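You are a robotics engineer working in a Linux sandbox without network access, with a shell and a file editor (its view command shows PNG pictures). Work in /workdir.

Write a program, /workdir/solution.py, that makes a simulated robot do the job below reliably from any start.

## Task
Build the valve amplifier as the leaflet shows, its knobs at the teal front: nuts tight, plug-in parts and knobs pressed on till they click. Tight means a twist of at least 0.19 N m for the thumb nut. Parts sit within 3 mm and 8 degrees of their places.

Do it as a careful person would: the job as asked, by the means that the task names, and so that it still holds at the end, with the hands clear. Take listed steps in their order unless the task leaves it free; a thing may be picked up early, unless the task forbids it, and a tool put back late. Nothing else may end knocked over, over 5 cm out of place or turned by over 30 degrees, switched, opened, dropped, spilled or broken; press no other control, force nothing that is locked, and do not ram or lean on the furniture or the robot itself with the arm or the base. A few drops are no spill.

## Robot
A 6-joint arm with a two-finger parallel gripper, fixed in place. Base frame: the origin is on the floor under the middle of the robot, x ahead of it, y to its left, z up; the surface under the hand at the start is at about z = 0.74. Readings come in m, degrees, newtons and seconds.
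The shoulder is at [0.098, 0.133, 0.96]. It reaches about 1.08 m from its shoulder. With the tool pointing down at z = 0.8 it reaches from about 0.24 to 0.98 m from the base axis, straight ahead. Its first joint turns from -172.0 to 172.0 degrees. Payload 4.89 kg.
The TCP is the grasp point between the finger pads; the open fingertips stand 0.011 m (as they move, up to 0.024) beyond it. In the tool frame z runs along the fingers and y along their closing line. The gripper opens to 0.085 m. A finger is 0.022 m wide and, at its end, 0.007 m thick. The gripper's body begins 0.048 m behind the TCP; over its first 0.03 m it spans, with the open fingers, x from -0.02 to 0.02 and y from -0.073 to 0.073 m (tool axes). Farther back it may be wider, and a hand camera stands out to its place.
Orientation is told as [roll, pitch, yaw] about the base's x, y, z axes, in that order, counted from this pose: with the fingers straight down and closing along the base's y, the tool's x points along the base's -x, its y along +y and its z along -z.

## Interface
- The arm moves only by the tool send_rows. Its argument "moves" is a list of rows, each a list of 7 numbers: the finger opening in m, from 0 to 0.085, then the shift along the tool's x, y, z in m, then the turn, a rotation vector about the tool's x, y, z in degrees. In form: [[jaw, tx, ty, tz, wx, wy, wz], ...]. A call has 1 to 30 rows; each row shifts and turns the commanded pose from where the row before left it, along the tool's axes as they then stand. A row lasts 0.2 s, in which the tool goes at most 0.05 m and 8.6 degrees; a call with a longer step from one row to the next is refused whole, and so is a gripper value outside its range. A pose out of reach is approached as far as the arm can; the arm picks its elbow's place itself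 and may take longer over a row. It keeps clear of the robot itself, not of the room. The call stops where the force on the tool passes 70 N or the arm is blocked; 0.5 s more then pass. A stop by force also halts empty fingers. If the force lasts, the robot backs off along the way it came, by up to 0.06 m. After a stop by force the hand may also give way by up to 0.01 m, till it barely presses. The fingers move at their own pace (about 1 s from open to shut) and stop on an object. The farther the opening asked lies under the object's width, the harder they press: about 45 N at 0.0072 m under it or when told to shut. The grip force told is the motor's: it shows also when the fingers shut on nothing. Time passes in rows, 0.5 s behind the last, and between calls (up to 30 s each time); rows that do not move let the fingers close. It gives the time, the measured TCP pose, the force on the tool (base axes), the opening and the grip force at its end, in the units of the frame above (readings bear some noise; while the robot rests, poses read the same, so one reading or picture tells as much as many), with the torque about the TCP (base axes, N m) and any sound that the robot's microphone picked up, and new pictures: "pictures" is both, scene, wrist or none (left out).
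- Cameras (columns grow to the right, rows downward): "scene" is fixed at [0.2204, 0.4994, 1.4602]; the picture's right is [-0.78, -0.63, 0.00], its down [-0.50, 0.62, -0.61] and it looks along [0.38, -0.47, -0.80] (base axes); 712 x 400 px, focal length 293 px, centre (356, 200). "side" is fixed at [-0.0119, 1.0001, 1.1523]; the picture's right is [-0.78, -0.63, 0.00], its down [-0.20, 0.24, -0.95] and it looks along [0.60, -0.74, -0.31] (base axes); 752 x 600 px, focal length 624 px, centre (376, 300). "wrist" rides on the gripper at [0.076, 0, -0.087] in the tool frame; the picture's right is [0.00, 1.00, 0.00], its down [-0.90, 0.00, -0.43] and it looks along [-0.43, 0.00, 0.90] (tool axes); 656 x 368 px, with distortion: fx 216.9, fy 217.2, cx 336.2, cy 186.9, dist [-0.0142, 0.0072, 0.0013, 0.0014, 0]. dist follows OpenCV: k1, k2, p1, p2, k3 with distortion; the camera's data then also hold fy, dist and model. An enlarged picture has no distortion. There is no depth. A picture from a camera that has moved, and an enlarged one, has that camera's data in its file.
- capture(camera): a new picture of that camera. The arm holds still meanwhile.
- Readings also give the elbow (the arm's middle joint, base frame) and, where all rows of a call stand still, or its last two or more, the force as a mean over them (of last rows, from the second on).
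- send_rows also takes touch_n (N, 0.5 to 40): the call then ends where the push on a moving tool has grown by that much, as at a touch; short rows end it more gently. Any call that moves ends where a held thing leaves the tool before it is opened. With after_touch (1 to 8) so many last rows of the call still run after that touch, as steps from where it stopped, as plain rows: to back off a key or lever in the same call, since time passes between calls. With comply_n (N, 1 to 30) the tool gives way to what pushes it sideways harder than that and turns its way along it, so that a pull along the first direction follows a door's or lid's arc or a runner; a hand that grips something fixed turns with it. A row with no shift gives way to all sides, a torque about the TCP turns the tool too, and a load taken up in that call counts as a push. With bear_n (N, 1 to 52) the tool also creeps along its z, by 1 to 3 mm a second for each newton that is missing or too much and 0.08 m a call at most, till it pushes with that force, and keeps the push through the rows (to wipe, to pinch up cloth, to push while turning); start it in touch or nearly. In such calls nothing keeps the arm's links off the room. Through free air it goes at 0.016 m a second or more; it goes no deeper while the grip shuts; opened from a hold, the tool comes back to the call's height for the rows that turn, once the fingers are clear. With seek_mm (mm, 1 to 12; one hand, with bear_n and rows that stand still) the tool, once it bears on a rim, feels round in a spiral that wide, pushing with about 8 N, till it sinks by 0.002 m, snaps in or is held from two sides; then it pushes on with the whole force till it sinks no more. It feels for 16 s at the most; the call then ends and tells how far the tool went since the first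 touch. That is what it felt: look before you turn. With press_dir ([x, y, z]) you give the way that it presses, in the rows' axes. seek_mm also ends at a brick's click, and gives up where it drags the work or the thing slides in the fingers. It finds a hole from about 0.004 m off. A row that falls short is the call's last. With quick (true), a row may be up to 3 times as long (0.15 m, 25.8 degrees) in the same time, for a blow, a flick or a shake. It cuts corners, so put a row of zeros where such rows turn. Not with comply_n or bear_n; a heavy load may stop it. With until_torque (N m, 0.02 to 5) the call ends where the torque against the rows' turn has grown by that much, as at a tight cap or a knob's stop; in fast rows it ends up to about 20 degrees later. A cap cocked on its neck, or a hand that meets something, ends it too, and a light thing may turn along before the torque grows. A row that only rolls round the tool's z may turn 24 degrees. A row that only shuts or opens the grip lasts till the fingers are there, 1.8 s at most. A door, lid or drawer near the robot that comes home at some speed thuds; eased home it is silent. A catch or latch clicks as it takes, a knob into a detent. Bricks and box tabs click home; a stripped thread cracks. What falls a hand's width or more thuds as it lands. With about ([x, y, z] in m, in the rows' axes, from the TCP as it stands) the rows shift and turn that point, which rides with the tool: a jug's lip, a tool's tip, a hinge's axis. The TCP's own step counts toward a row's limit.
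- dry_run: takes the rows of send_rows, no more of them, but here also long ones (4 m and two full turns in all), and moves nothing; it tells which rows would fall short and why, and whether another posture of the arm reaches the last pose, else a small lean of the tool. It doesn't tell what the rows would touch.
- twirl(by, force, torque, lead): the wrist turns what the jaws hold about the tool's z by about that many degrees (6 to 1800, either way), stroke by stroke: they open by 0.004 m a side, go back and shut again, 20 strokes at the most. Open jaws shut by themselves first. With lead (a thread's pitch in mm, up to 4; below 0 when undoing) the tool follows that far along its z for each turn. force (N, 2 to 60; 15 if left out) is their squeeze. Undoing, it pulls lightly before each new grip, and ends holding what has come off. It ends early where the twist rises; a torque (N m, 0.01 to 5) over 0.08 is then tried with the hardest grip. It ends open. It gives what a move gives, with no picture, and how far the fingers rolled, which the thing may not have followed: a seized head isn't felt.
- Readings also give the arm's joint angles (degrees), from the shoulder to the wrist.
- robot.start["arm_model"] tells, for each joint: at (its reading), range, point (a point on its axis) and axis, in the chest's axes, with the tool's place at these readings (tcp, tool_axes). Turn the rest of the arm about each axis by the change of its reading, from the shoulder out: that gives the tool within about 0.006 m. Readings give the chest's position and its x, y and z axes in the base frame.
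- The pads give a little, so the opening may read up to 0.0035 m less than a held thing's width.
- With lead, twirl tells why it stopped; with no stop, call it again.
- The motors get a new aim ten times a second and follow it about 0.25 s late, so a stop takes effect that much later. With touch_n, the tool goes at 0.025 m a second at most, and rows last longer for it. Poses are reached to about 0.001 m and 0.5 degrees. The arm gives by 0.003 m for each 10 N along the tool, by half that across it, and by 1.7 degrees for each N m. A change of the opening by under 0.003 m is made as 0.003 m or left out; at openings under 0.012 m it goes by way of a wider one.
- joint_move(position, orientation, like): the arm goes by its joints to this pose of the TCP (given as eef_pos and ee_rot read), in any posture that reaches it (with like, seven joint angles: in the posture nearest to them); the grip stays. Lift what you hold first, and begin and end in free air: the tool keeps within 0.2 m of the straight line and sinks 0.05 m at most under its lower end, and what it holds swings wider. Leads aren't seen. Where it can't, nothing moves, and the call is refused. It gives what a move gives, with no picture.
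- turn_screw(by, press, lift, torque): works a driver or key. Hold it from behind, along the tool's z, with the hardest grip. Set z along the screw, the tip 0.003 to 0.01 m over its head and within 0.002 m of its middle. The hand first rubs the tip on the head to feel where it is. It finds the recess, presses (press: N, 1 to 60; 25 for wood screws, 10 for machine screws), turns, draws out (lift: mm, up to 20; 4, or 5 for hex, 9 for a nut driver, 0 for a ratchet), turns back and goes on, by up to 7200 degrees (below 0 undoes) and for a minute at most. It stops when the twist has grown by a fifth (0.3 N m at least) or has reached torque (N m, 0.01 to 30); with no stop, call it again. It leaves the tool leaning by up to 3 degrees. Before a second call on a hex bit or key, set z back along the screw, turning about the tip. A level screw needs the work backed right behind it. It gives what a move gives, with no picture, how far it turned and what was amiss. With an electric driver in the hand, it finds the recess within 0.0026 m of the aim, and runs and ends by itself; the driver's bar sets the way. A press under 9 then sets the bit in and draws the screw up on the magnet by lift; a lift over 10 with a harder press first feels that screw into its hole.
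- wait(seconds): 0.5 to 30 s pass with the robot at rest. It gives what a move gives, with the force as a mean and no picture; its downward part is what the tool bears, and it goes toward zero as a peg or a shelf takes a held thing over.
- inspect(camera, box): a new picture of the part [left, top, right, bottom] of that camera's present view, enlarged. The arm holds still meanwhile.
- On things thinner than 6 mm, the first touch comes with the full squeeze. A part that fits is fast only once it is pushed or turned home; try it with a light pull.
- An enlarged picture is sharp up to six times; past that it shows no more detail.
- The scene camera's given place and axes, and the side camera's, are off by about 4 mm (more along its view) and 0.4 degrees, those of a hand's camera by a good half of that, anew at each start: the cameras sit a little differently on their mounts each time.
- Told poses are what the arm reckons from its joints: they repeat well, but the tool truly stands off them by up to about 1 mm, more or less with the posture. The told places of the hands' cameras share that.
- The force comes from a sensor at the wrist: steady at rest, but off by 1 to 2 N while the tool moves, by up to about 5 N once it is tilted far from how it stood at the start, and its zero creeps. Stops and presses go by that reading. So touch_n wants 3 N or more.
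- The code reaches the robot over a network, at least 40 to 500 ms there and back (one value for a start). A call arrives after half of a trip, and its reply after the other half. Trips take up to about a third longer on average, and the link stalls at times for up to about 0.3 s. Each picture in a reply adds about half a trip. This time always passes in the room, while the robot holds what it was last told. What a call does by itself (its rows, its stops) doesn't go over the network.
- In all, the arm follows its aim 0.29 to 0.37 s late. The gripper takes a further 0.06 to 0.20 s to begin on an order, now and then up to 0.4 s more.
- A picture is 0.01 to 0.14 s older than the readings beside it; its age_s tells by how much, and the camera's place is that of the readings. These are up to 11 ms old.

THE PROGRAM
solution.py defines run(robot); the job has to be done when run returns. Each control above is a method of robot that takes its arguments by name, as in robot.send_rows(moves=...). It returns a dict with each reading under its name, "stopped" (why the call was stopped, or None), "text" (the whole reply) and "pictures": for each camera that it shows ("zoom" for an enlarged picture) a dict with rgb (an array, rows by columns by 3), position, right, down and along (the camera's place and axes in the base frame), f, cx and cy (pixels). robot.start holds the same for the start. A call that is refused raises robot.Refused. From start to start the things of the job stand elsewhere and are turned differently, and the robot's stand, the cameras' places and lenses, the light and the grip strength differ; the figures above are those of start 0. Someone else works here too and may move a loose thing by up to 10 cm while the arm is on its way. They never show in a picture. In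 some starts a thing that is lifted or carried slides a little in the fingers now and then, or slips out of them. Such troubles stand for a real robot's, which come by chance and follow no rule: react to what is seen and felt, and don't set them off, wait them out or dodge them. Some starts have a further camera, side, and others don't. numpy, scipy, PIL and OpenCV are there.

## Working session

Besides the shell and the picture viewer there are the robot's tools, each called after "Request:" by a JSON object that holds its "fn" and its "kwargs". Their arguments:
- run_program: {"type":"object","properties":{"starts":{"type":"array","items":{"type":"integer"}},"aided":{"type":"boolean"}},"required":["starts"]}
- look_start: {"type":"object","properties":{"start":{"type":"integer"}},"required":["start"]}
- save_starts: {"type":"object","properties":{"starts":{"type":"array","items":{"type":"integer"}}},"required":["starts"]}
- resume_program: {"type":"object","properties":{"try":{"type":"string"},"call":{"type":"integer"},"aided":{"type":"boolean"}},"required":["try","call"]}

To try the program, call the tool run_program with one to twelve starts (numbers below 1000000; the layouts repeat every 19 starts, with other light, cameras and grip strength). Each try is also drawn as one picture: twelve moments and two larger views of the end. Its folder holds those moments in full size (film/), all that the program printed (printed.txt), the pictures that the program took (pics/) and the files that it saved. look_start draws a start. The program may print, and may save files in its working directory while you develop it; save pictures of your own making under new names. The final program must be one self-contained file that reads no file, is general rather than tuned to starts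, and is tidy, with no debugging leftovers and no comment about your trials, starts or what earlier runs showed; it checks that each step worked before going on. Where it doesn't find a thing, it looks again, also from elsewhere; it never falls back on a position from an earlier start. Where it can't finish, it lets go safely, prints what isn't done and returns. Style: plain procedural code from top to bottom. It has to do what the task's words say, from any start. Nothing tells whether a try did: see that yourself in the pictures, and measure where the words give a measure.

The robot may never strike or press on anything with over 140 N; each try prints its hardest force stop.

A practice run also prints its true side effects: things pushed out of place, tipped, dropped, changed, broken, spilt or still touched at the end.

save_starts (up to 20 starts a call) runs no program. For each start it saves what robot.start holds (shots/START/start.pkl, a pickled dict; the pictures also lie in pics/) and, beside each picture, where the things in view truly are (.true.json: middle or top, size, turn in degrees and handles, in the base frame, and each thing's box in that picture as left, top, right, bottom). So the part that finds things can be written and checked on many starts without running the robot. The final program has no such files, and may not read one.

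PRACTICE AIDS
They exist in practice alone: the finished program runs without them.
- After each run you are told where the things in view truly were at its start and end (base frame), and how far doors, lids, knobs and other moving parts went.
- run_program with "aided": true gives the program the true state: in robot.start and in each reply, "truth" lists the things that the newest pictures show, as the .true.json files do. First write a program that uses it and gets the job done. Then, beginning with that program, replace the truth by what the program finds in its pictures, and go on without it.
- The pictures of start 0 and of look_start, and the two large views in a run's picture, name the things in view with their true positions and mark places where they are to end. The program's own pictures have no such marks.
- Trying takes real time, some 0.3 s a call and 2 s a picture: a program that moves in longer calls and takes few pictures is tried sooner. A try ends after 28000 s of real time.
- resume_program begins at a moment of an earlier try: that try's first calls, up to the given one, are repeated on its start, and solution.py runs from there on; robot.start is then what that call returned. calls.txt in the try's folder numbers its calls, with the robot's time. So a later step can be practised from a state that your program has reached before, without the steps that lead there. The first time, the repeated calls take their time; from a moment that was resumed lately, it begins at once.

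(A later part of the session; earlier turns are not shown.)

View /tmp/m0.png

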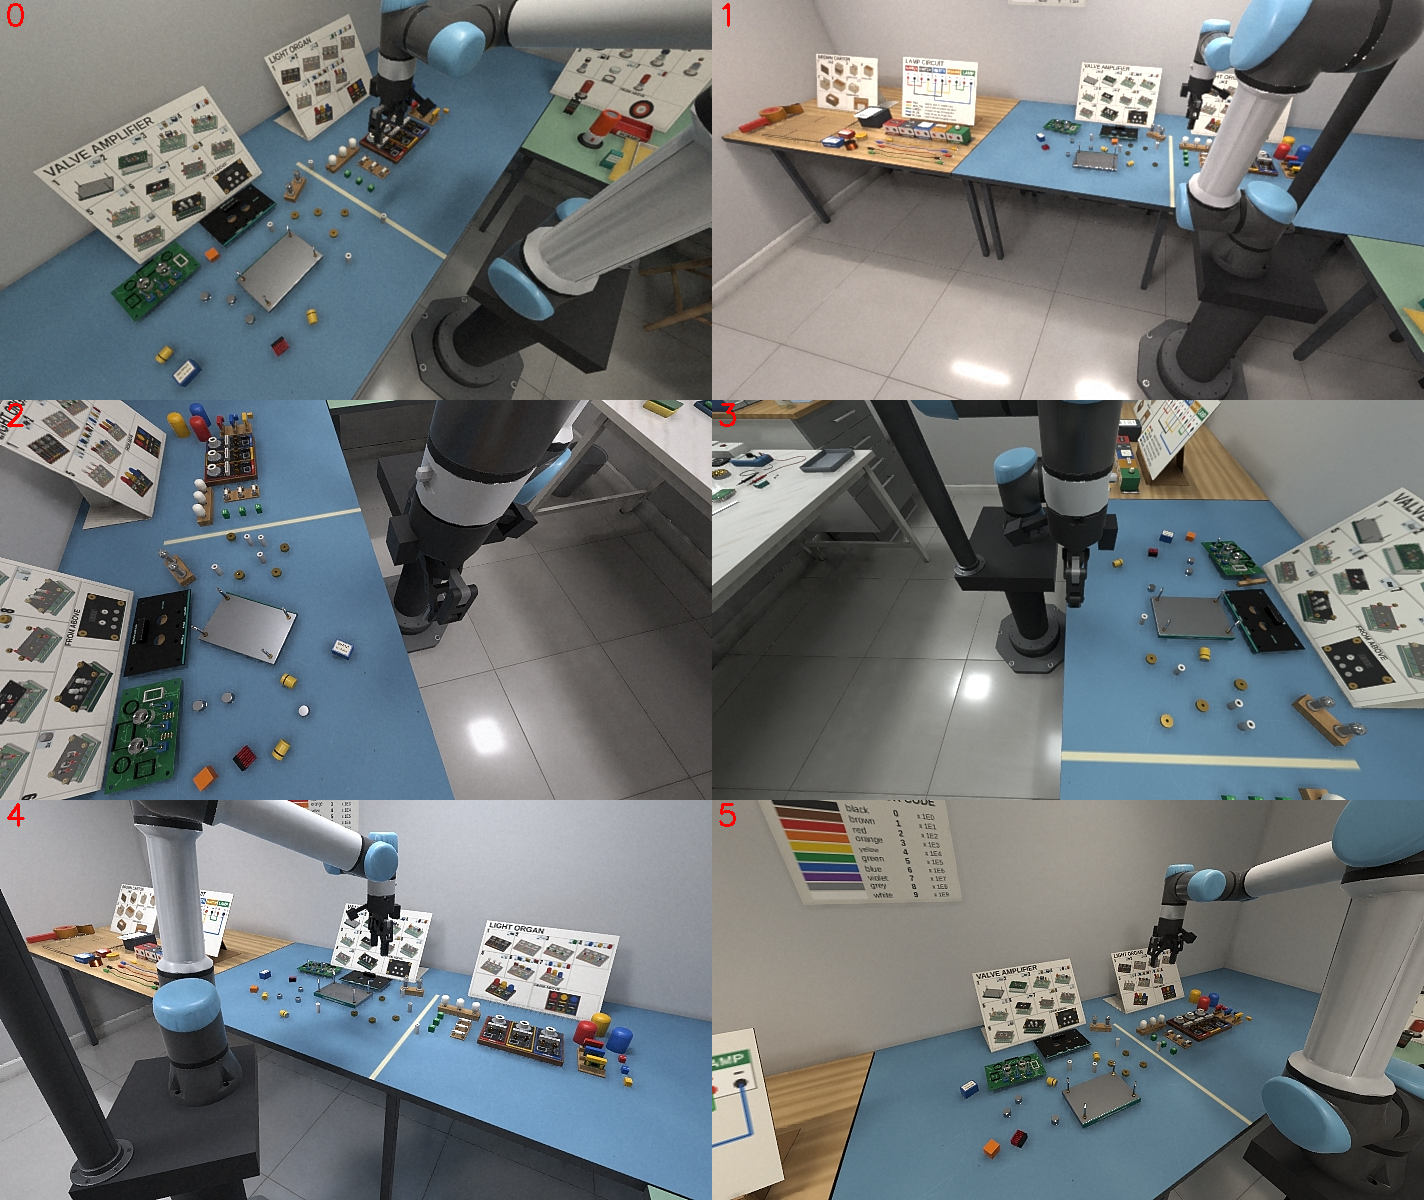

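View /tmp/m6.png

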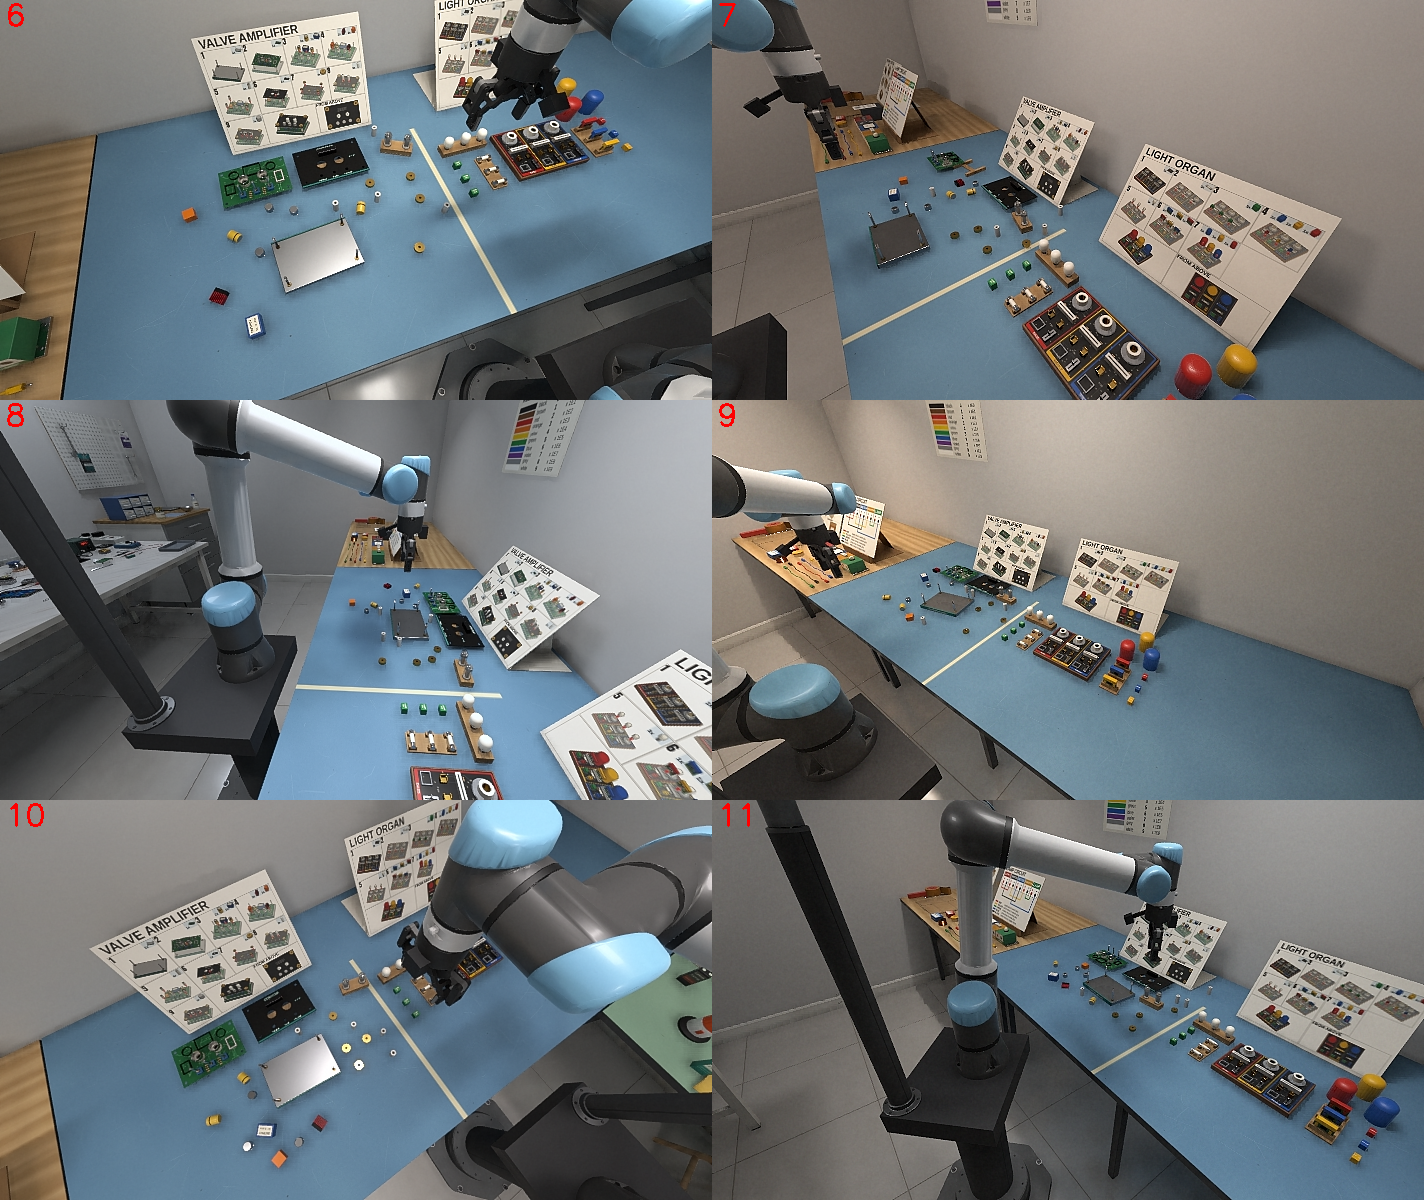

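View /tmp/m12.png

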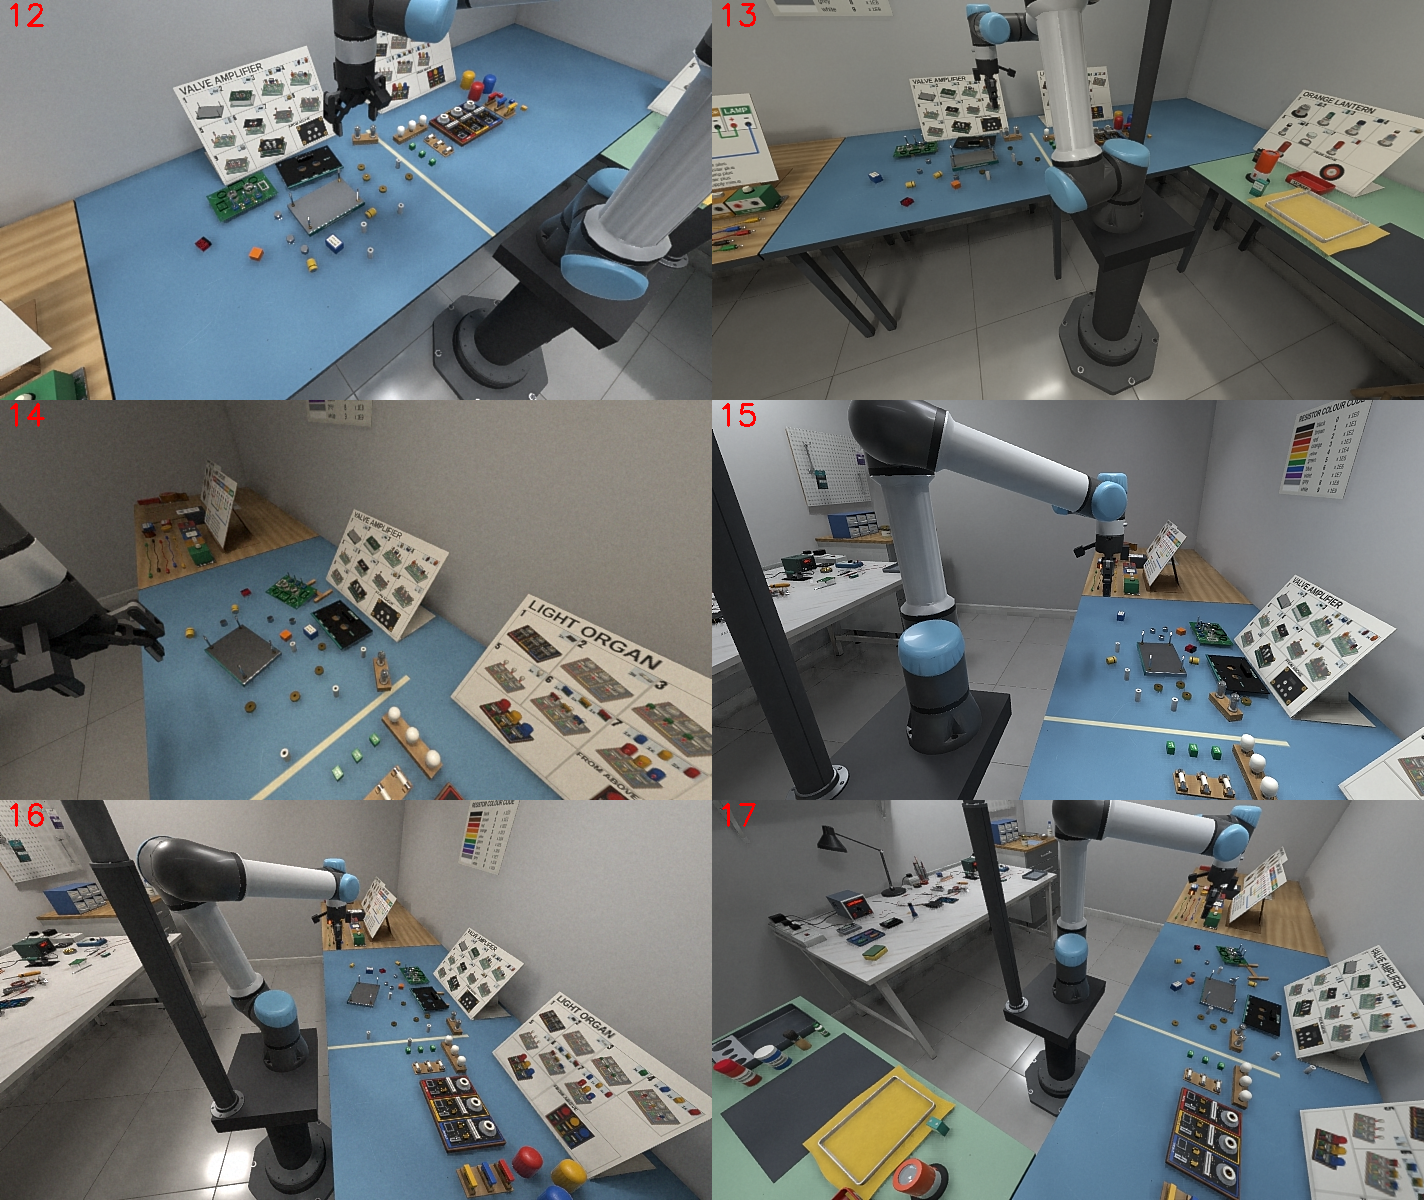

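```bash
cd /workdir; python3 -c "
import json,glob
for i in range(19):
    th={}
    for f in glob.glob(f'shots/{i}/pics/*.true.json'):
        for t in json.load(open(f))['things']:
            th[(t['name'],tuple(t['centre']))]=t
    print('---',i)
    for k in sorted(th):
        t=th[k]
        ex={a:b for a,b in t.items() if a not in ('name','centre','size','yaw','tilt','foot_top_z','box')}
        print('  ',t['name'],t['centre'],t.get('size'),t.get('yaw'),t.get('tilt'),t.get('foot_top_z'),ex or '')
" > /tmp/tr.txt; head -120 /tmp/tr.txt; cut -d'[' -f1 /tmp/tr.txt | sort | uniq -c | grep -v -- ---
```

```text
--- 0
   amplifier board [0.797, 0.591, 0.78] [0.18, 0.116, 0.052] -88.0 0 [0.754, 0.806] 
   amplifier chassis [0.574, 0.376, 0.776] [0.19, 0.127, 0.071] 90.0 0 [0.74, 0.811] 
   can capacitor [0.423, 0.414, 0.751] [0.022, 0.022, 0.029] 148.0 90 [0.74, 0.762] 
   can capacitor [0.622, 0.674, 0.751] [0.022, 0.022, 0.029] -84.0 90 [0.74, 0.762] 
   control knob [0.535, 0.509, 0.748] [0.021, 0.021, 0.016] -81.0 0 [0.74, 0.756] 
   control knob [0.665, 0.543, 0.748] [0.021, 0.021, 0.016] -57.0 0 [0.74, 0.756] 
   finned regulator [0.436, 0.504, 0.748] [0.016, 0.03, 0.029] 168.0 90 [0.74, 0.756] 
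   radio valve [0.725, 0.189, 0.779] [0.022, 0.022, 0.068] -69.0 0 [0.745, 0.813] 
   radio valve [0.745, 0.139, 0.779] [0.022, 0.022, 0.068] -69.0 0 [0.745, 0.813] 
   spacer sleeve [0.45, 0.086, 0.757] [0.015, 0.015, 0.034] 165.0 0 [0.74, 0.774] 
   spacer sleeve [0.45, 0.247, 0.757] [0.015, 0.015, 0.034] 169.0 0 [0.74, 0.774] 
   spacer sleeve [0.683, 0.308, 0.757] [0.015, 0.015, 0.034] -131.0 0 [0.74, 0.774] 
   spacer sleeve [0.764, 0.061, 0.757] [0.015, 0.015, 0.034] -166.0 0 [0.74, 0.774] 
   speaker relay [0.744, 0.464, 0.75] [0.02, 0.027, 0.026] 85.0 90 [0.74, 0.76] 
   top plate [0.798, 0.335, 0.764] [0.19, 0.124, 0.021] -91.0 0 [0.754, 0.775] 
   transformer [0.551, 0.662, 0.754] [0.042, 0.03, 0.028] -90.0 0 [0.74, 0.768] 
--- 1
   amplifier board [0.781, -0.766, 0.78] [0.18, 0.116, 0.052] 170.0 0 [0.754, 0.806] 
   amplifier chassis [0.552, -0.476, 0.776] [0.19, 0.127, 0.071] 4.0 0 [0.74, 0.811] 
   can capacitor [0.401, -0.485, 0.751] [0.022, 0.022, 0.029] -129.0 90 [0.74, 0.762] 
   can capacitor [0.529, -0.582, 0.751] [0.022, 0.022, 0.029] -23.0 90 [0.74, 0.762] 
   control knob [0.594, -0.585, 0.748] [0.021, 0.021, 0.016] 169.0 0 [0.74, 0.756] 
   control knob [0.695, -0.628, 0.748] [0.021, 0.021, 0.016] 75.0 0 [0.74, 0.756] 
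   finned regulator [0.804, -0.538, 0.748] [0.016, 0.03, 0.029] 137.0 90 [0.74, 0.756] 
   radio valve [0.274, -0.765, 0.779] [0.022, 0.022, 0.068] 150.0 0 [0.745, 0.813] 
   radio valve [0.321, -0.793, 0.779] [0.022, 0.022, 0.068] 150.0 0 [0.745, 0.813] 
   spacer sleeve [0.29, -0.851, 0.757] [0.015, 0.015, 0.034] 4.0 0 [0.74, 0.774] 
   spacer sleeve [0.292, -0.666, 0.757] [0.015, 0.015, 0.034] 150.0 0 [0.74, 0.774] 
   spacer sleeve [0.459, -0.598, 0.757] [0.015, 0.015, 0.034] 20.0 0 [0.74, 0.774] 
   spacer sleeve [0.607, -0.672, 0.757] [0.015, 0.015, 0.034] 116.0 0 [0.74, 0.774] 
   speaker relay [0.492, -0.665, 0.75] [0.02, 0.027, 0.026] 94.0 90 [0.74, 0.76] 
   top plate [0.481, -0.766, 0.764] [0.19, 0.124, 0.021] -179.0 0 [0.754, 0.775] 
   transformer [0.853, -0.615, 0.754] [0.042, 0.03, 0.028] 137.0 0 [0.74, 0.768] 
--- 2
   amplifier board [0.795, 0.413, 0.78] [0.18, 0.116, 0.052] -90.0 0 [0.754, 0.806] 
   amplifier chassis [0.593, 0.237, 0.776] [0.19, 0.127, 0.071] -31.0 0 [0.74, 0.811] 
   can capacitor [0.516, 0.381, 0.751] [0.022, 0.022, 0.029] 140.0 90 [0.74, 0.762] 
   can capacitor [0.544, 0.503, 0.751] [0.022, 0.022, 0.029] -135.0 90 [0.74, 0.762] 
   control knob [0.643, 0.385, 0.748] [0.021, 0.021, 0.016] -80.0 0 [0.74, 0.756] 
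   control knob [0.7, 0.388, 0.748] [0.021, 0.021, 0.016] -19.0 0 [0.74, 0.756] 
   finned regulator [0.612, 0.502, 0.748] [0.016, 0.03, 0.029] -145.0 90 [0.74, 0.756] 
   radio valve [0.749, 0.062, 0.779] [0.022, 0.022, 0.068] -59.0 0 [0.745, 0.813] 
   radio valve [0.777, 0.016, 0.779] [0.022, 0.022, 0.068] -59.0 0 [0.745, 0.813] 
   spacer sleeve [0.545, -0.005, 0.757] [0.015, 0.015, 0.034] 75.0 0 [0.74, 0.774] 
   spacer sleeve [0.55, 0.052, 0.757] [0.015, 0.015, 0.034] 12.0 0 [0.74, 0.774] 
   spacer sleeve [0.581, -0.016, 0.757] [0.015, 0.015, 0.034] 40.0 0 [0.74, 0.774] 
   spacer sleeve [0.664, 0.065, 0.757] [0.015, 0.015, 0.034] -172.0 0 [0.74, 0.774] 
   speaker relay [0.682, 0.517, 0.75] [0.02, 0.027, 0.026] -57.0 90 [0.74, 0.76] 
   top plate [0.792, 0.201, 0.764] [0.19, 0.124, 0.021] -91.0 0 [0.754, 0.775] 
   transformer [0.391, 0.34, 0.754] [0.042, 0.03, 0.028] 144.0 0 [0.74, 0.768] 
--- 3
   amplifier board [0.729, -0.068, 0.779] [0.18, 0.116, 0.052] -86.0 8 [0.74, 0.819] 
   amplifier chassis [0.536, -0.305, 0.776] [0.19, 0.127, 0.071] -1.0 0 [0.74, 0.811] 
   can capacitor [0.361, -0.106, 0.751] [0.022, 0.022, 0.029] -151.0 90 [0.74, 0.762] 
   can capacitor [0.542, -0.413, 0.751] [0.022, 0.022, 0.029] 73.0 90 [0.74, 0.762] 
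   control knob [0.452, -0.204, 0.748] [0.021, 0.021, 0.016] -88.0 0 [0.74, 0.756] 
   control knob [0.582, -0.136, 0.748] [0.021, 0.021, 0.016] -102.0 0 [0.74, 0.756] 
   finned regulator [0.485, -0.049, 0.748] [0.016, 0.03, 0.029] 78.0 90 [0.74, 0.756] 
   radio valve [0.725, -0.527, 0.779] [0.022, 0.022, 0.068] -59.0 0 [0.745, 0.813] 
   radio valve [0.752, -0.573, 0.779] [0.022, 0.022, 0.068] -59.0 0 [0.745, 0.813] 
   spacer sleeve [0.406, -0.319, 0.757] [0.015, 0.015, 0.034] 28.0 0 [0.74, 0.774] 
   spacer sleeve [0.467, -0.455, 0.757] [0.015, 0.015, 0.034] -179.0 0 [0.74, 0.774] 
   spacer sleeve [0.566, -0.528, 0.757] [0.015, 0.015, 0.034] -114.0 0 [0.74, 0.774] 
   spacer sleeve [0.574, -0.567, 0.757] [0.015, 0.015, 0.034] -91.0 0 [0.74, 0.774] 
   speaker relay [0.632, 0.031, 0.75] [0.02, 0.027, 0.026] -29.0 90 [0.74, 0.76] 
   top plate [0.719, -0.306, 0.764] [0.19, 0.124, 0.021] -85.0 0 [0.754, 0.775] 
   transformer [0.545, 0.025, 0.754] [0.042, 0.03, 0.028] 155.0 0 [0.74, 0.768] 
--- 4
   amplifier board [0.444, 0.742, 0.78] [0.18, 0.116, 0.052] -43.0 0 [0.754, 0.806] 
   amplifier chassis [0.486, 0.464, 0.776] [0.19, 0.127, 0.071] -49.0 0 [0.74, 0.811] 
   can capacitor [0.196, 0.518, 0.751] [0.022, 0.022, 0.029] -97.0 90 [0.74, 0.762] 
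   can capacitor [0.255, 0.361, 0.751] [0.022, 0.022, 0.029] 125.0 90 [0.74, 0.762] 
   control knob [0.249, 0.51, 0.748] [0.021, 0.021, 0.016] -45.0 0 [0.74, 0.756] 
   control knob [0.313, 0.464, 0.748] [0.021, 0.021, 0.016] -22.0 0 [0.74, 0.756] 
   finned regulator [0.313, 0.663, 0.748] [0.016, 0.03, 0.029] 79.0 90 [0.74, 0.756] 
   radio valve [0.73, 0.436, 0.779] [0.022, 0.022, 0.068] -33.0 0 [0.745, 0.813] 
   radio valve [0.775, 0.407, 0.779] [0.022, 0.022, 0.068] -33.0 0 [0.745, 0.813] 
   spacer sleeve [0.371, 0.364, 0.757] [0.015, 0.015, 0.034] -62.0 0 [0.74, 0.774] 
   spacer sleeve [0.647, 0.15, 0.757] [0.015, 0.015, 0.034] 50.0 0 [0.74, 0.774] 
   spacer sleeve [0.683, 0.287, 0.757] [0.015, 0.015, 0.034] -30.0 0 [0.74, 0.774] 
   spacer sleeve [0.702, 0.399, 0.757] [0.015, 0.015, 0.034] 156.0 0 [0.74, 0.774] 
   speaker relay [0.157, 0.597, 0.75] [0.02, 0.027, 0.026] -18.0 90 [0.74, 0.76] 
   top plate [0.607, 0.568, 0.764] [0.19, 0.124, 0.021] -48.0 0 [0.754, 0.775] 
   transformer [0.203, 0.729, 0.754] [0.042, 0.03, 0.028] -131.0 0 [0.74, 0.768] 
--- 5
   amplifier board [0.673, 0.509, 0.78] [0.18, 0.116, 0.052] -94.0 0 [0.754, 0.806] 
   amplifier chassis [0.454, 0.323, 0.776] [0.19, 0.127, 0.071] -92.0 0 [0.74, 0.811] 
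   can capacitor [0.57, 0.423, 0.751] [0.022, 0.022, 0.029] 36.0 90 [0.74, 0.762] 
   can capacitor [0.606, 0.233, 0.751] [0.022, 0.022, 0.029] 157.0 90 [0.74, 0.762] 
   control knob [0.447, 0.471, 0.748] [0.021, 0.021, 0.016] -123.0 0 [0.74, 0.756] 
   control knob [0.557, 0.535, 0.748] [0.021, 0.021, 0.016] -89.0 0 [0.74, 0.756] 
   finned regulator [0.441, 0.57, 0.748] [0.016, 0.03, 0.029] 38.0 90 [0.74, 0.756] 
   radio valve [0.746, 0.082, 0.779] [0.022, 0.022, 0.068] -124.0 0 [0.745, 0.813] 
   radio valve [0.776, 0.127, 0.779] [0.022, 0.022, 0.068] -124.0 0 [0.745, 0.813] 
   spacer sleeve [0.539, -0.001, 0.757] [0.015, 0.015, 0.034] -166.0 0 [0.74, 0.774] 
   spacer sleeve [0.556, 0.275, 0.757] [0.015, 0.015, 0.034] 136.0 0 [0.74, 0.774] 
   spacer sleeve [0.605, 0.342, 0.757] [0.015, 0.015, 0.034] 89.0 0 [0.74, 0.774] 
   spacer sleeve [0.632, 0.118, 0.757] [0.015, 0.015, 0.034] -133.0 0 [0.74, 0.774] 
   speaker relay [0.446, 0.634, 0.75] [0.02, 0.027, 0.026] -59.0 90 [0.74, 0.76] 
   top plate [0.735, 0.304, 0.764] [0.19, 0.124, 0.021] -90.0 0 [0.754, 0.775] 
   transformer [0.657, 0.653, 0.754] [0.042, 0.03, 0.028] 112.0 0 [0.74, 0.768] 
--- 6
   amplifier board [0.761, 0.609, 0.78] [0.18, 0.116, 0.052] -88.0 0 [0.754, 0.806] 
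   amplifier chassis [0.512, 0.5, 0.776] [0.19, 0.127, 0.071] 94.0 0 [0.74, 0.811] 
   can capacitor [0.597, 0.363, 0.751] [0.022, 0.022, 0.029] 156.0 90 [0.74, 0.762] 
   can capacitor [0.615, 0.68, 0.751] [0.022, 0.022, 0.029] 45.0 90 [0.74, 0.762] 
   control knob [0.644, 0.528, 0.748] [0.021, 0.021, 0.016] -63.0 0 [0.74, 0.756] 
   control knob [0.671, 0.587, 0.748] [0.021, 0.021, 0.016] -62.0 0 [0.74, 0.756] 
   finned regulator [0.481, 0.73, 0.748] [0.016, 0.03, 0.029] 144.0 90 [0.74, 0.756] 
   radio valve [0.744, 0.177, 0.779] [0.022, 0.022, 0.068] -117.0 0 [0.745, 0.813] 
   radio valve [0.769, 0.225, 0.779] [0.022, 0.022, 0.068] -117.0 0 [0.745, 0.813] 
   spacer sleeve [0.528, 0.158, 0.757] [0.015, 0.015, 0.034] 176.0 0 [0.74, 0.774] 
   spacer sleeve [0.611, 0.313, 0.757] [0.015, 0.015, 0.034] 53.0 0 [0.74, 0.774] 
   spacer sleeve [0.619, 0.423, 0.757] [0.015, 0.015, 0.034] -167.0 0 [0.74, 0.774] 
   spacer sleeve [0.831, 0.244, 0.757] [0.015, 0.015, 0.034] -96.0 0 [0.74, 0.774] 
   speaker relay [0.709, 0.781, 0.75] [0.02, 0.027, 0.026] -169.0 90 [0.74, 0.76] 
   top plate [0.762, 0.398, 0.764] [0.19, 0.124, 0.021] -89.0 0 [0.754, 0.775] 
   transformer [0.393, 0.662, 0.754] [0.042, 0.03, 0.028] 4.0 0 [0.74, 0.768] 
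--- 7
     19    amplifier board 
     19    amplifier chassis 
     38    can capacitor 
     38    control knob 
     19    finned regulator 
     38    radio valve 
     76    spacer sleeve 
     19    speaker relay 
     19    top plate 
     19    transformer 
```

Request:
{"fn": "look_start", "kwargs": {"start": 6}}

```text
clock: 0.0
eef_pos: [0.5393, 0.1342, 1.05]
ee_rot: [0.0, 0.0, 0.1]
contact_force: [0.0, 0.0, 0.0]
ft_torque: [0.0, 0.0, 0.0]
width: 0.0851
grip_force: 0.0
joint angles: [0.0, -0.2, 0.0, 103.9, 103.7, 90.0, 0.0]
elbow: [0.0589, 0.0071, 1.3849]
chest position: [-0.0001, -0.0, 0.9601]
chest axes: [[1.0, 0.0004, 0.0], [-0.0004, 1.0, 0.0], [0.0, 0.0, 1.0]]
pictures: runs/002_start6/pics/000_scene.png, runs/002_start6/pics/000_wrist.png, runs/002_start6/pics/000_side.png
```

View /workdir/runs/002_start6/pics/000_side.png

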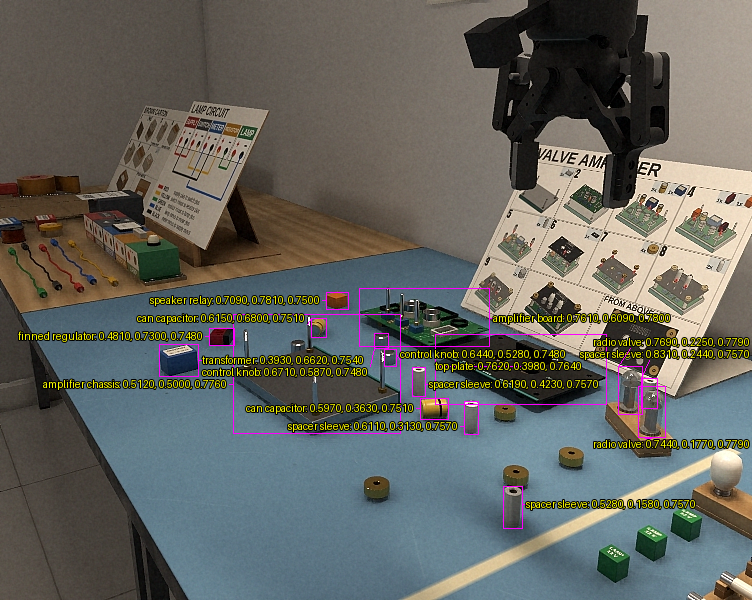

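```bash
cd /workdir; grep -E "board|plate|chassis|---" /tmp/tr.txt; cat shots/6/pics/000_side.json;  cat shots/6/pics/000_scene.json
```

```text
--- 0
   amplifier board [0.797, 0.591, 0.78] [0.18, 0.116, 0.052] -88.0 0 [0.754, 0.806] 
   amplifier chassis [0.574, 0.376, 0.776] [0.19, 0.127, 0.071] 90.0 0 [0.74, 0.811] 
   top plate [0.798, 0.335, 0.764] [0.19, 0.124, 0.021] -91.0 0 [0.754, 0.775] 
--- 1
   amplifier board [0.781, -0.766, 0.78] [0.18, 0.116, 0.052] 170.0 0 [0.754, 0.806] 
   amplifier chassis [0.552, -0.476, 0.776] [0.19, 0.127, 0.071] 4.0 0 [0.74, 0.811] 
   top plate [0.481, -0.766, 0.764] [0.19, 0.124, 0.021] -179.0 0 [0.754, 0.775] 
--- 2
   amplifier board [0.795, 0.413, 0.78] [0.18, 0.116, 0.052] -90.0 0 [0.754, 0.806] 
   amplifier chassis [0.593, 0.237, 0.776] [0.19, 0.127, 0.071] -31.0 0 [0.74, 0.811] 
   top plate [0.792, 0.201, 0.764] [0.19, 0.124, 0.021] -91.0 0 [0.754, 0.775] 
--- 3
   amplifier board [0.729, -0.068, 0.779] [0.18, 0.116, 0.052] -86.0 8 [0.74, 0.819] 
   amplifier chassis [0.536, -0.305, 0.776] [0.19, 0.127, 0.071] -1.0 0 [0.74, 0.811] 
   top plate [0.719, -0.306, 0.764] [0.19, 0.124, 0.021] -85.0 0 [0.754, 0.775] 
--- 4
   amplifier board [0.444, 0.742, 0.78] [0.18, 0.116, 0.052] -43.0 0 [0.754, 0.806] 
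   amplifier chassis [0.486, 0.464, 0.776] [0.19, 0.127, 0.071] -49.0 0 [0.74, 0.811] 
   top plate [0.607, 0.568, 0.764] [0.19, 0.124, 0.021] -48.0 0 [0.754, 0.775] 
--- 5
   amplifier board [0.673, 0.509, 0.78] [0.18, 0.116, 0.052] -94.0 0 [0.754, 0.806] 
   amplifier chassis [0.454, 0.323, 0.776] [0.19, 0.127, 0.071] -92.0 0 [0.74, 0.811] 
   top plate [0.735, 0.304, 0.764] [0.19, 0.124, 0.021] -90.0 0 [0.754, 0.775] 
--- 6
   amplifier board [0.761, 0.609, 0.78] [0.18, 0.116, 0.052] -88.0 0 [0.754, 0.806] 
   amplifier chassis [0.512, 0.5, 0.776] [0.19, 0.127, 0.071] 94.0 0 [0.74, 0.811] 
   top plate [0.762, 0.398, 0.764] [0.19, 0.124, 0.021] -89.0 0 [0.754, 0.775] 
--- 7
   amplifier board [0.7, 0.715, 0.774] [0.18, 0.116, 0.052] -93.0 4 [0.74, 0.807] 
   amplifier chassis [0.416, 0.284, 0.776] [0.19, 0.127, 0.071] -93.0 0 [0.74, 0.811] 
   top plate [0.785, 0.304, 0.764] [0.19, 0.124, 0.021] -90.0 0 [0.754, 0.775] 
--- 8
   amplifier board [0.722, 0.46, 0.78] [0.18, 0.116, 0.052] -85.0 0 [0.754, 0.806] 
   amplifier chassis [0.556, 0.29, 0.776] [0.19, 0.127, 0.071] -90.0 0 [0.74, 0.811] 
   top plate [0.735, 0.254, 0.764] [0.19, 0.124, 0.021] -90.0 0 [0.754, 0.775] 
--- 9
   amplifier board [0.835, 0.572, 0.78] [0.18, 0.116, 0.052] -90.0 0 [0.754, 0.806] 
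   amplifier chassis [0.625, 0.385, 0.776] [0.19, 0.127, 0.071] -77.0 0 [0.74, 0.811] 
   top plate [0.835, 0.354, 0.764] [0.19, 0.124, 0.021] -90.0 0 [0.754, 0.775] 
--- 10
   amplifier board [0.678, -0.828, 0.78] [0.18, 0.116, 0.052] 180.0 0 [0.754, 0.806] 
   amplifier chassis [0.482, -0.646, 0.776] [0.19, 0.127, 0.071] 176.0 0 [0.74, 0.811] 
   top plate [0.454, -0.835, 0.764] [0.19, 0.124, 0.021] 180.0 0 [0.754, 0.775] 
--- 11
   amplifier board [0.385, 0.788, 0.78] [0.18, 0.116, 0.052] 133.0 0 [0.754, 0.806] 
   amplifier chassis [0.402, 0.52, 0.776] [0.19, 0.127, 0.071] -49.0 0 [0.74, 0.811] 
   top plate [0.566, 0.628, 0.764] [0.19, 0.124, 0.021] -45.0 0 [0.754, 0.775] 
--- 12
   amplifier board [0.735, 0.572, 0.78] [0.18, 0.116, 0.052] -90.0 0 [0.754, 0.806] 
   amplifier chassis [0.556, 0.39, 0.776] [0.19, 0.127, 0.071] -90.0 0 [0.74, 0.811] 
   top plate [0.723, 0.349, 0.764] [0.19, 0.124, 0.021] -98.0 0 [0.754, 0.775] 
--- 13
   amplifier board [0.677, -0.785, 0.78] [0.18, 0.116, 0.052] 0.0 0 [0.754, 0.806] 
   amplifier chassis [0.433, -0.598, 0.776] [0.19, 0.127, 0.071] -177.0 0 [0.74, 0.811] 
   top plate [0.413, -0.778, 0.764] [0.19, 0.124, 0.021] -14.0 0 [0.754, 0.775] 
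--- 14
   amplifier board [0.75, -0.724, 0.776] [0.18, 0.116, 0.052] 17.0 9 [0.74, 0.812] 
   amplifier chassis [0.569, -0.491, 0.776] [0.19, 0.127, 0.071] -163.0 0 [0.74, 0.811] 
   top plate [0.493, -0.785, 0.764] [0.19, 0.124, 0.021] 179.0 0 [0.754, 0.775] 
--- 15
   amplifier board [0.785, 0.655, 0.78] [0.18, 0.116, 0.052] -89.0 0 [0.754, 0.806] 
   amplifier chassis [0.572, 0.443, 0.776] [0.19, 0.127, 0.071] -86.0 0 [0.74, 0.811] 
   top plate [0.787, 0.385, 0.764] [0.19, 0.124, 0.021] -90.0 0 [0.754, 0.775] 
--- 16
   amplifier board [0.697, 0.567, 0.78] [0.18, 0.116, 0.052] -88.0 0 [0.754, 0.806] 
   amplifier chassis [0.395, 0.415, 0.776] [0.19, 0.127, 0.071] -111.0 0 [0.74, 0.811] 
   top plate [0.695, 0.335, 0.764] [0.19, 0.124, 0.021] -87.0 0 [0.754, 0.775] 
--- 17
   amplifier board [0.638, 0.707, 0.773] [0.18, 0.116, 0.052] 105.0 5 [0.74, 0.807] 
   amplifier chassis [0.606, 0.34, 0.776] [0.19, 0.127, 0.071] -90.0 0 [0.74, 0.811] 
   top plate [0.77, 0.293, 0.764] [0.19, 0.124, 0.021] -95.0 0 [0.754, 0.775] 
--- 18
   amplifier board [0.774, 0.523, 0.78] [0.18, 0.116, 0.052] -85.0 0 [0.754, 0.806] 
   amplifier chassis [0.6, 0.296, 0.776] [0.19, 0.127, 0.071] 178.0 0 [0.74, 0.811] 
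   top plate [0.781, 0.313, 0.764] [0.19, 0.124, 0.021] -88.0 0 [0.754, 0.775] 
{"position": [0.115, -0.2523, 1.1341], "right": [0.838, -0.5457, 0.0], "down": [-0.1671, -0.2566, -0.9519], "along": [0.5194, 0.7977, -0.3063], "f": 732.1, "cx": 376.0, "cy": 300.0, "age_s": 0.037}{"position": [0.2206, 0.4998, 1.4602], "right": [-0.3032, -0.9529, 0.0], "down": [-0.8131, 0.2587, -0.5214], "along": [0.4969, -0.1581, -0.8533], "f": 314.4, "cx": 356.0, "cy": 200.0, "age_s": 0.018}
```

```bash
cd /workdir; cat > solution.py <<'EOF'
import numpy as np, os, sys
from scipy.spatial.transform import Rotation as Rot
R0=np.diag([-1.,1,-1])
def rot(rpy): return Rot.from_euler('xyz',rpy,degrees=True).as_matrix()@R0
def go(robot,st,p,R,jaw=0.085,pictures=None):
    p0=np.array(st['eef_pos']);Rs=rot(st['ee_rot'])
    rv=Rot.from_matrix(Rs.T@R).as_rotvec(degrees=True)
    d=np.array(p)-p0
    n=int(max(1,np.ceil(np.linalg.norm(d)/0.045),np.ceil(np.linalg.norm(rv)/8)))
    rows=[];Rc=Rs
    for i in range(n):
        rows.append([jaw,*(Rc.T@d/n),*(rv/n)])
        Rc=Rc@Rot.from_rotvec(rv/n,degrees=True).as_matrix()
    for i in range(0,n,30):
        kw={'pictures':pictures} if pictures else {}
        st=robot.send_rows(moves=[[float(x) for x in r] for r in rows[i:i+30]],**kw)
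    return st
def run(robot):
    print(os.getcwd(), os.listdir('.'), sys.version, os.cpu_count())
    st=robot.start
    print(st.keys())
    print(st.get('truth'))
    r=robot.inspect(camera='scene',box=[185,5,375,160]); print(r['text'], {k:{a:(b if a!='rgb' else b.shape) for a,b in v.items()} for k,v in r['pictures'].items()})
    st=go(robot,st,[0.68,0.5,1.0],rot([0,-35,0]),pictures='wrist'); print(st['text'])
    for box in ([200,20,460,200],[230,30,340,110],[330,30,440,110],[230,100,340,180],[330,100,440,180]):
        r=robot.inspect(camera='wrist',box=box); print(r['text'], {k:{a:(b if a!='rgb' else b.shape) for a,b in v.items()} for k,v in r['pictures'].items()})
EOF
```

```text
(no output)
```

Request:
{"fn": "run_program", "kwargs": {"starts": [6], "aided": true}}

```text
start 6: the program ran to its end; ended at 5 s after 7 calls; force stops 0; side effects: none; picture: runs/003_start6/film.png
truly, at the start (base frame, m): amplifier chassis middle [0.512, 0.5, 0.776], turned 94.0 degrees; amplifier board middle [0.761, 0.609, 0.78], turned -88.0 degrees; top plate middle [0.762, 0.398, 0.764], turned -89.0 degrees; spacer sleeve middle [0.619, 0.423, 0.757], turned -167.0 degrees; spacer sleeve middle [0.528, 0.158, 0.757], turned 176.0 degrees; spacer sleeve middle [0.611, 0.313, 0.757], turned 53.0 degrees; spacer sleeve middle [0.831, 0.244, 0.757], turned -96.0 degrees; transformer middle [0.393, 0.662, 0.754], turned 4.0 degrees; speaker relay middle [0.709, 0.781, 0.75], turned -169.0 degrees; finned regulator middle [0.481, 0.73, 0.748], turned 144.0 degrees; can capacitor middle [0.597, 0.363, 0.751], turned 156.0 degrees; can capacitor middle [0.615, 0.68, 0.751], turned 45.0 degrees; radio valve middle [0.769, 0.225, 0.779], turned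 -117.0 degrees; radio valve middle [0.744, 0.177, 0.779], turned -117.0 degrees; control knob middle [0.671, 0.587, 0.748], turned -62.0 degrees; control knob middle [0.644, 0.528, 0.748], turned -63.0 degrees
truly, at the end (base frame, m): amplifier chassis middle [0.512, 0.5, 0.776], turned 94.0 degrees; amplifier board middle [0.761, 0.609, 0.78], turned -88.0 degrees; top plate middle [0.762, 0.398, 0.764], turned -89.0 degrees; spacer sleeve middle [0.619, 0.423, 0.757], turned -167.0 degrees; spacer sleeve middle [0.528, 0.158, 0.757], turned 176.0 degrees; spacer sleeve middle [0.611, 0.313, 0.757], turned 53.0 degrees; spacer sleeve middle [0.831, 0.244, 0.757], turned -96.0 degrees; transformer middle [0.393, 0.662, 0.754], turned 4.0 degrees; speaker relay middle [0.709, 0.781, 0.75], turned -169.0 degrees; finned regulator middle [0.481, 0.73, 0.748], turned 144.0 degrees; can capacitor middle [0.597, 0.363, 0.751], turned 156.0 degrees; can capacitor middle [0.615, 0.68, 0.751], turned 45.0 degrees; radio valve middle [0.769, 0.225, 0.779], turned -117.0 degrees; radio valve middle [0.744, 0.177, 0.779], turned -117.0 degrees; control knob middle [0.671, 0.587, 0.748], turned -62.0 degrees; control knob middle [0.644, 0.528, 0.748], turned -63.0 degrees
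021, 0.021, 0.016], 'yaw': -62.0, 'tilt': 0, 'foot_top_z': [0.74, 0.756]}, {'name': 'control knob', 'centre': [0.644, 0.528, 0.748], 'size': [0.021, 0.021, 0.016], 'yaw': -63.0, 'tilt': 0, 'foot_top_z': [0.74, 0.756]}]
2.58 times; it has an f, cx and cy of its own {'zoom': {'position': array([0.2206, 0.4998, 1.4602]), 'right': array([-0.3032, -0.9529,  0.    ]), 'down': array([-0.8131,  0.2587, -0.5214]), 'along': array([ 0.4969, -0.1581, -0.8533]), 'f': 811.3, 'cx': 552.1, 'cy': 503.2, 'age_s': 0.021, 'rgb': (400, 712, 3)}}
clock: 3.1
eef_pos: [0.68, 0.4994, 1.0001]
ee_rot: [-0.4, -34.7, -0.1]
contact_force: [0.8, 1.0, 1.8]
ft_torque: [-0.1, 0.17, -0.06]
width: 0.0851
grip_force: 0.1
joint angles: [35.0, 34.1, 0.0, 80.3, 143.7, 109.4, 30.1]
elbow: [0.2511, 0.1419, 1.312]
joints allow a turn about the tool's z of: [140.0, -200.0]
chest position: [-0.0001, -0.0, 0.9601]
chest axes: [[1.0, 0.0001, 0.0], [-0.0001, 1.0, 0.0], [0.0, 0.0, 1.0]]
2.05 times; it has an f, cx and cy of its own {'zoom': {'position': array([0.5685, 0.5   , 1.0286]), 'right': array([ 0.0027,  1.    , -0.0037]), 'down': array([0.4954, 0.0018, 0.8687]), 'along': array([ 0.8687, -0.0042, -0.4953]), 'f': 444.8, 'cx': 341.8, 'cy': 346.1, 'age_s': 0.021, 'rgb': (373, 656, 3)}}
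4.58 times; it has an f, cx and cy of its own {'zoom': {'position': array([0.5685, 0.4999, 1.0285]), 'right': array([ 0.0029,  1.    , -0.0033]), 'down': array([0.495 , 0.0014, 0.8689]), 'along': array([ 0.8689, -0.0042, -0.495 ]), 'f': 993.2, 'cx': 565.5, 'cy': 725.8, 'age_s': 0.045, 'rgb': (373, 656, 3)}}
4.61 times; it has an f, cx and cy of its own {'zoom': {'position': array([0.5684, 0.5   , 1.0285]), 'right': array([ 0.0029,  1.    , -0.0034]), 'down': array([0.495 , 0.0015, 0.8689]), 'along': array([ 0.8689, -0.0042, -0.495 ]), 'f': 999.4, 'cx': 102.2, 'cy': 728.0, 'age_s': 0.036, 'rgb': (373, 656, 3)}}
4.63 times; it has an f, cx and cy of its own {'zoom': {'position': array([0.5685, 0.4999, 1.0285]), 'right': array([ 0.003 ,  1.    , -0.0034]), 'down': array([0.495 , 0.0014, 0.8689]), 'along': array([ 0.8689, -0.0043, -0.495 ]), 'f': 1003.5, 'cx': 566.8, 'cy': 404.8, 'age_s': 0.036, 'rgb': (373, 656, 3)}}
4.64 times; it has an f, cx and cy of its own {'zoom': {'position': array([0.5685, 0.5   , 1.0285]), 'right': array([ 0.003 ,  1.    , -0.0034]), 'down': array([0.495 , 0.0015, 0.8689]), 'along': array([ 0.8689, -0.0043, -0.495 ]), 'f': 1006.6, 'cx': 101.0, 'cy': 404.8, 'age_s': 0.027, 'rgb': (373, 656, 3)}}
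```

```bash
cd /workdir; ls -R runs/003_start6; head -c 2500 runs/003_start6/printed.txt; cat runs/003_start6/calls.txt
```

```text
runs/003_start6:
calls.txt
film
film.png
pics
printed.txt
solution.py

runs/003_start6/film:
00_0s.png
01_0s.png
02_0s.png
03_5s.png
04_5s.png
05_5s.png
06_5s.png
07_5s.png
08_5s.png
09_5s.png
10_5s.png
11_5s.png

runs/003_start6/pics:
000_scene.json
000_scene.png
000_side.json
000_side.png
000_wrist.json
000_wrist.png
001_zoom.json
001_zoom.png
002_wrist.json
002_wrist.png
003_zoom.json
003_zoom.png
004_zoom.json
004_zoom.png
005_zoom.json
005_zoom.png
006_zoom.json
006_zoom.png
007_zoom.json
007_zoom.png
/workdir/runs/003_start6 ['.link', 'solution.py', 'printed.txt', 'pics'] 3.13.15 (main, Aug  5 2026, 12:25:43) [GCC 15.3.0] 2
dict_keys(['stopped', 'text', 'clock', 'eef_pos', 'ee_rot', 'contact_force', 'ft_torque', 'width', 'grip_force', 'joint angles', 'elbow', 'chest position', 'chest axes', 'truth', 'pictures', 'arm_model'])
[{'name': 'amplifier chassis', 'centre': [0.512, 0.5, 0.776], 'size': [0.19, 0.127, 0.071], 'yaw': 94.0, 'tilt': 0, 'foot_top_z': [0.74, 0.811]}, {'name': 'amplifier board', 'centre': [0.761, 0.609, 0.78], 'size': [0.18, 0.116, 0.052], 'yaw': -88.0, 'tilt': 0, 'foot_top_z': [0.754, 0.806]}, {'name': 'top plate', 'centre': [0.762, 0.398, 0.764], 'size': [0.19, 0.124, 0.021], 'yaw': -89.0, 'tilt': 0, 'foot_top_z': [0.754, 0.775]}, {'name': 'spacer sleeve', 'centre': [0.619, 0.423, 0.757], 'size': [0.015, 0.015, 0.034], 'yaw': -167.0, 'tilt': 0, 'foot_top_z': [0.74, 0.774]}, {'name': 'spacer sleeve', 'centre': [0.528, 0.158, 0.757], 'size': [0.015, 0.015, 0.034], 'yaw': 176.0, 'tilt': 0, 'foot_top_z': [0.74, 0.774]}, {'name': 'spacer sleeve', 'centre': [0.611, 0.313, 0.757], 'size': [0.015, 0.015, 0.034], 'yaw': 53.0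, 'tilt': 0, 'foot_top_z': [0.74, 0.774]}, {'name': 'spacer sleeve', 'centre': [0.831, 0.244, 0.757], 'size': [0.015, 0.015, 0.034], 'yaw': -96.0, 'tilt': 0, 'foot_top_z': [0.74, 0.774]}, {'name': 'transformer', 'centre': [0.393, 0.662, 0.754], 'size': [0.042, 0.03, 0.028], 'yaw': 4.0, 'tilt': 0, 'foot_top_z': [0.74, 0.768]}, {'name': 'speaker relay', 'centre': [0.709, 0.781, 0.75], 'size': [0.02, 0.027, 0.026], 'yaw': -169.0, 'tilt': 90, 'foot_top_z': [0.74, 0.76]}, {'name': 'finned regulator', 'centre': [0.481, 0.73, 0.748], 'size': [0.016, 0.03, 0.029], 'yaw': 144.0, 'tilt': 90, 'foot_top_z': [0.74, 0.756]}, {'name': 'can capacitor', 'centre': [0.597, 0.363, 0.751], 'size': [0.022, 0.022, 0.029], 'yaw': 156.0, 'tilt': 90, 'foot_top_z': [0.74, 0.762]}, {'name': 'can capacitor', 'centre': [0.615, 0.68, 0.751], 'size': [0.022, 0.022, 0.029], 'yaw': 45.0, 'tilt': 90, 'foot_top_z': [0.74, 0.762]}, {'name': 'radio valve', 'centre': [0.769, 0.225, 0.779], 'size': [0.022, 0.022, 0.068], 'yaw': -117.0, 'tilt': 0, 'foot_top_z': [0.745, 0.813]}, {'name': 'radio valve', 'centre': [0.744, 0.177, 0.779], 'size': [0.022, 0.022, 0.068], 'yaw': -117.0, 'tilt': 0, 'foot_top_z': [0.745, 0.813]}, {'name': 'control knob', 'centre': [0.671, 0.587, 0.748], 'size': [0.021, 0.021, 0.016], 'yaw': -62.0, 'tilt': 0, 'foot_top_z': [0.74, 0.756]}, {1 0.2 s inspect
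2 3.1 s send_rows
3 3.5 s inspect
4 3.8 s inspect
5 4.2 s inspect
6 4.6 s inspect
7 5.0 s inspect
```

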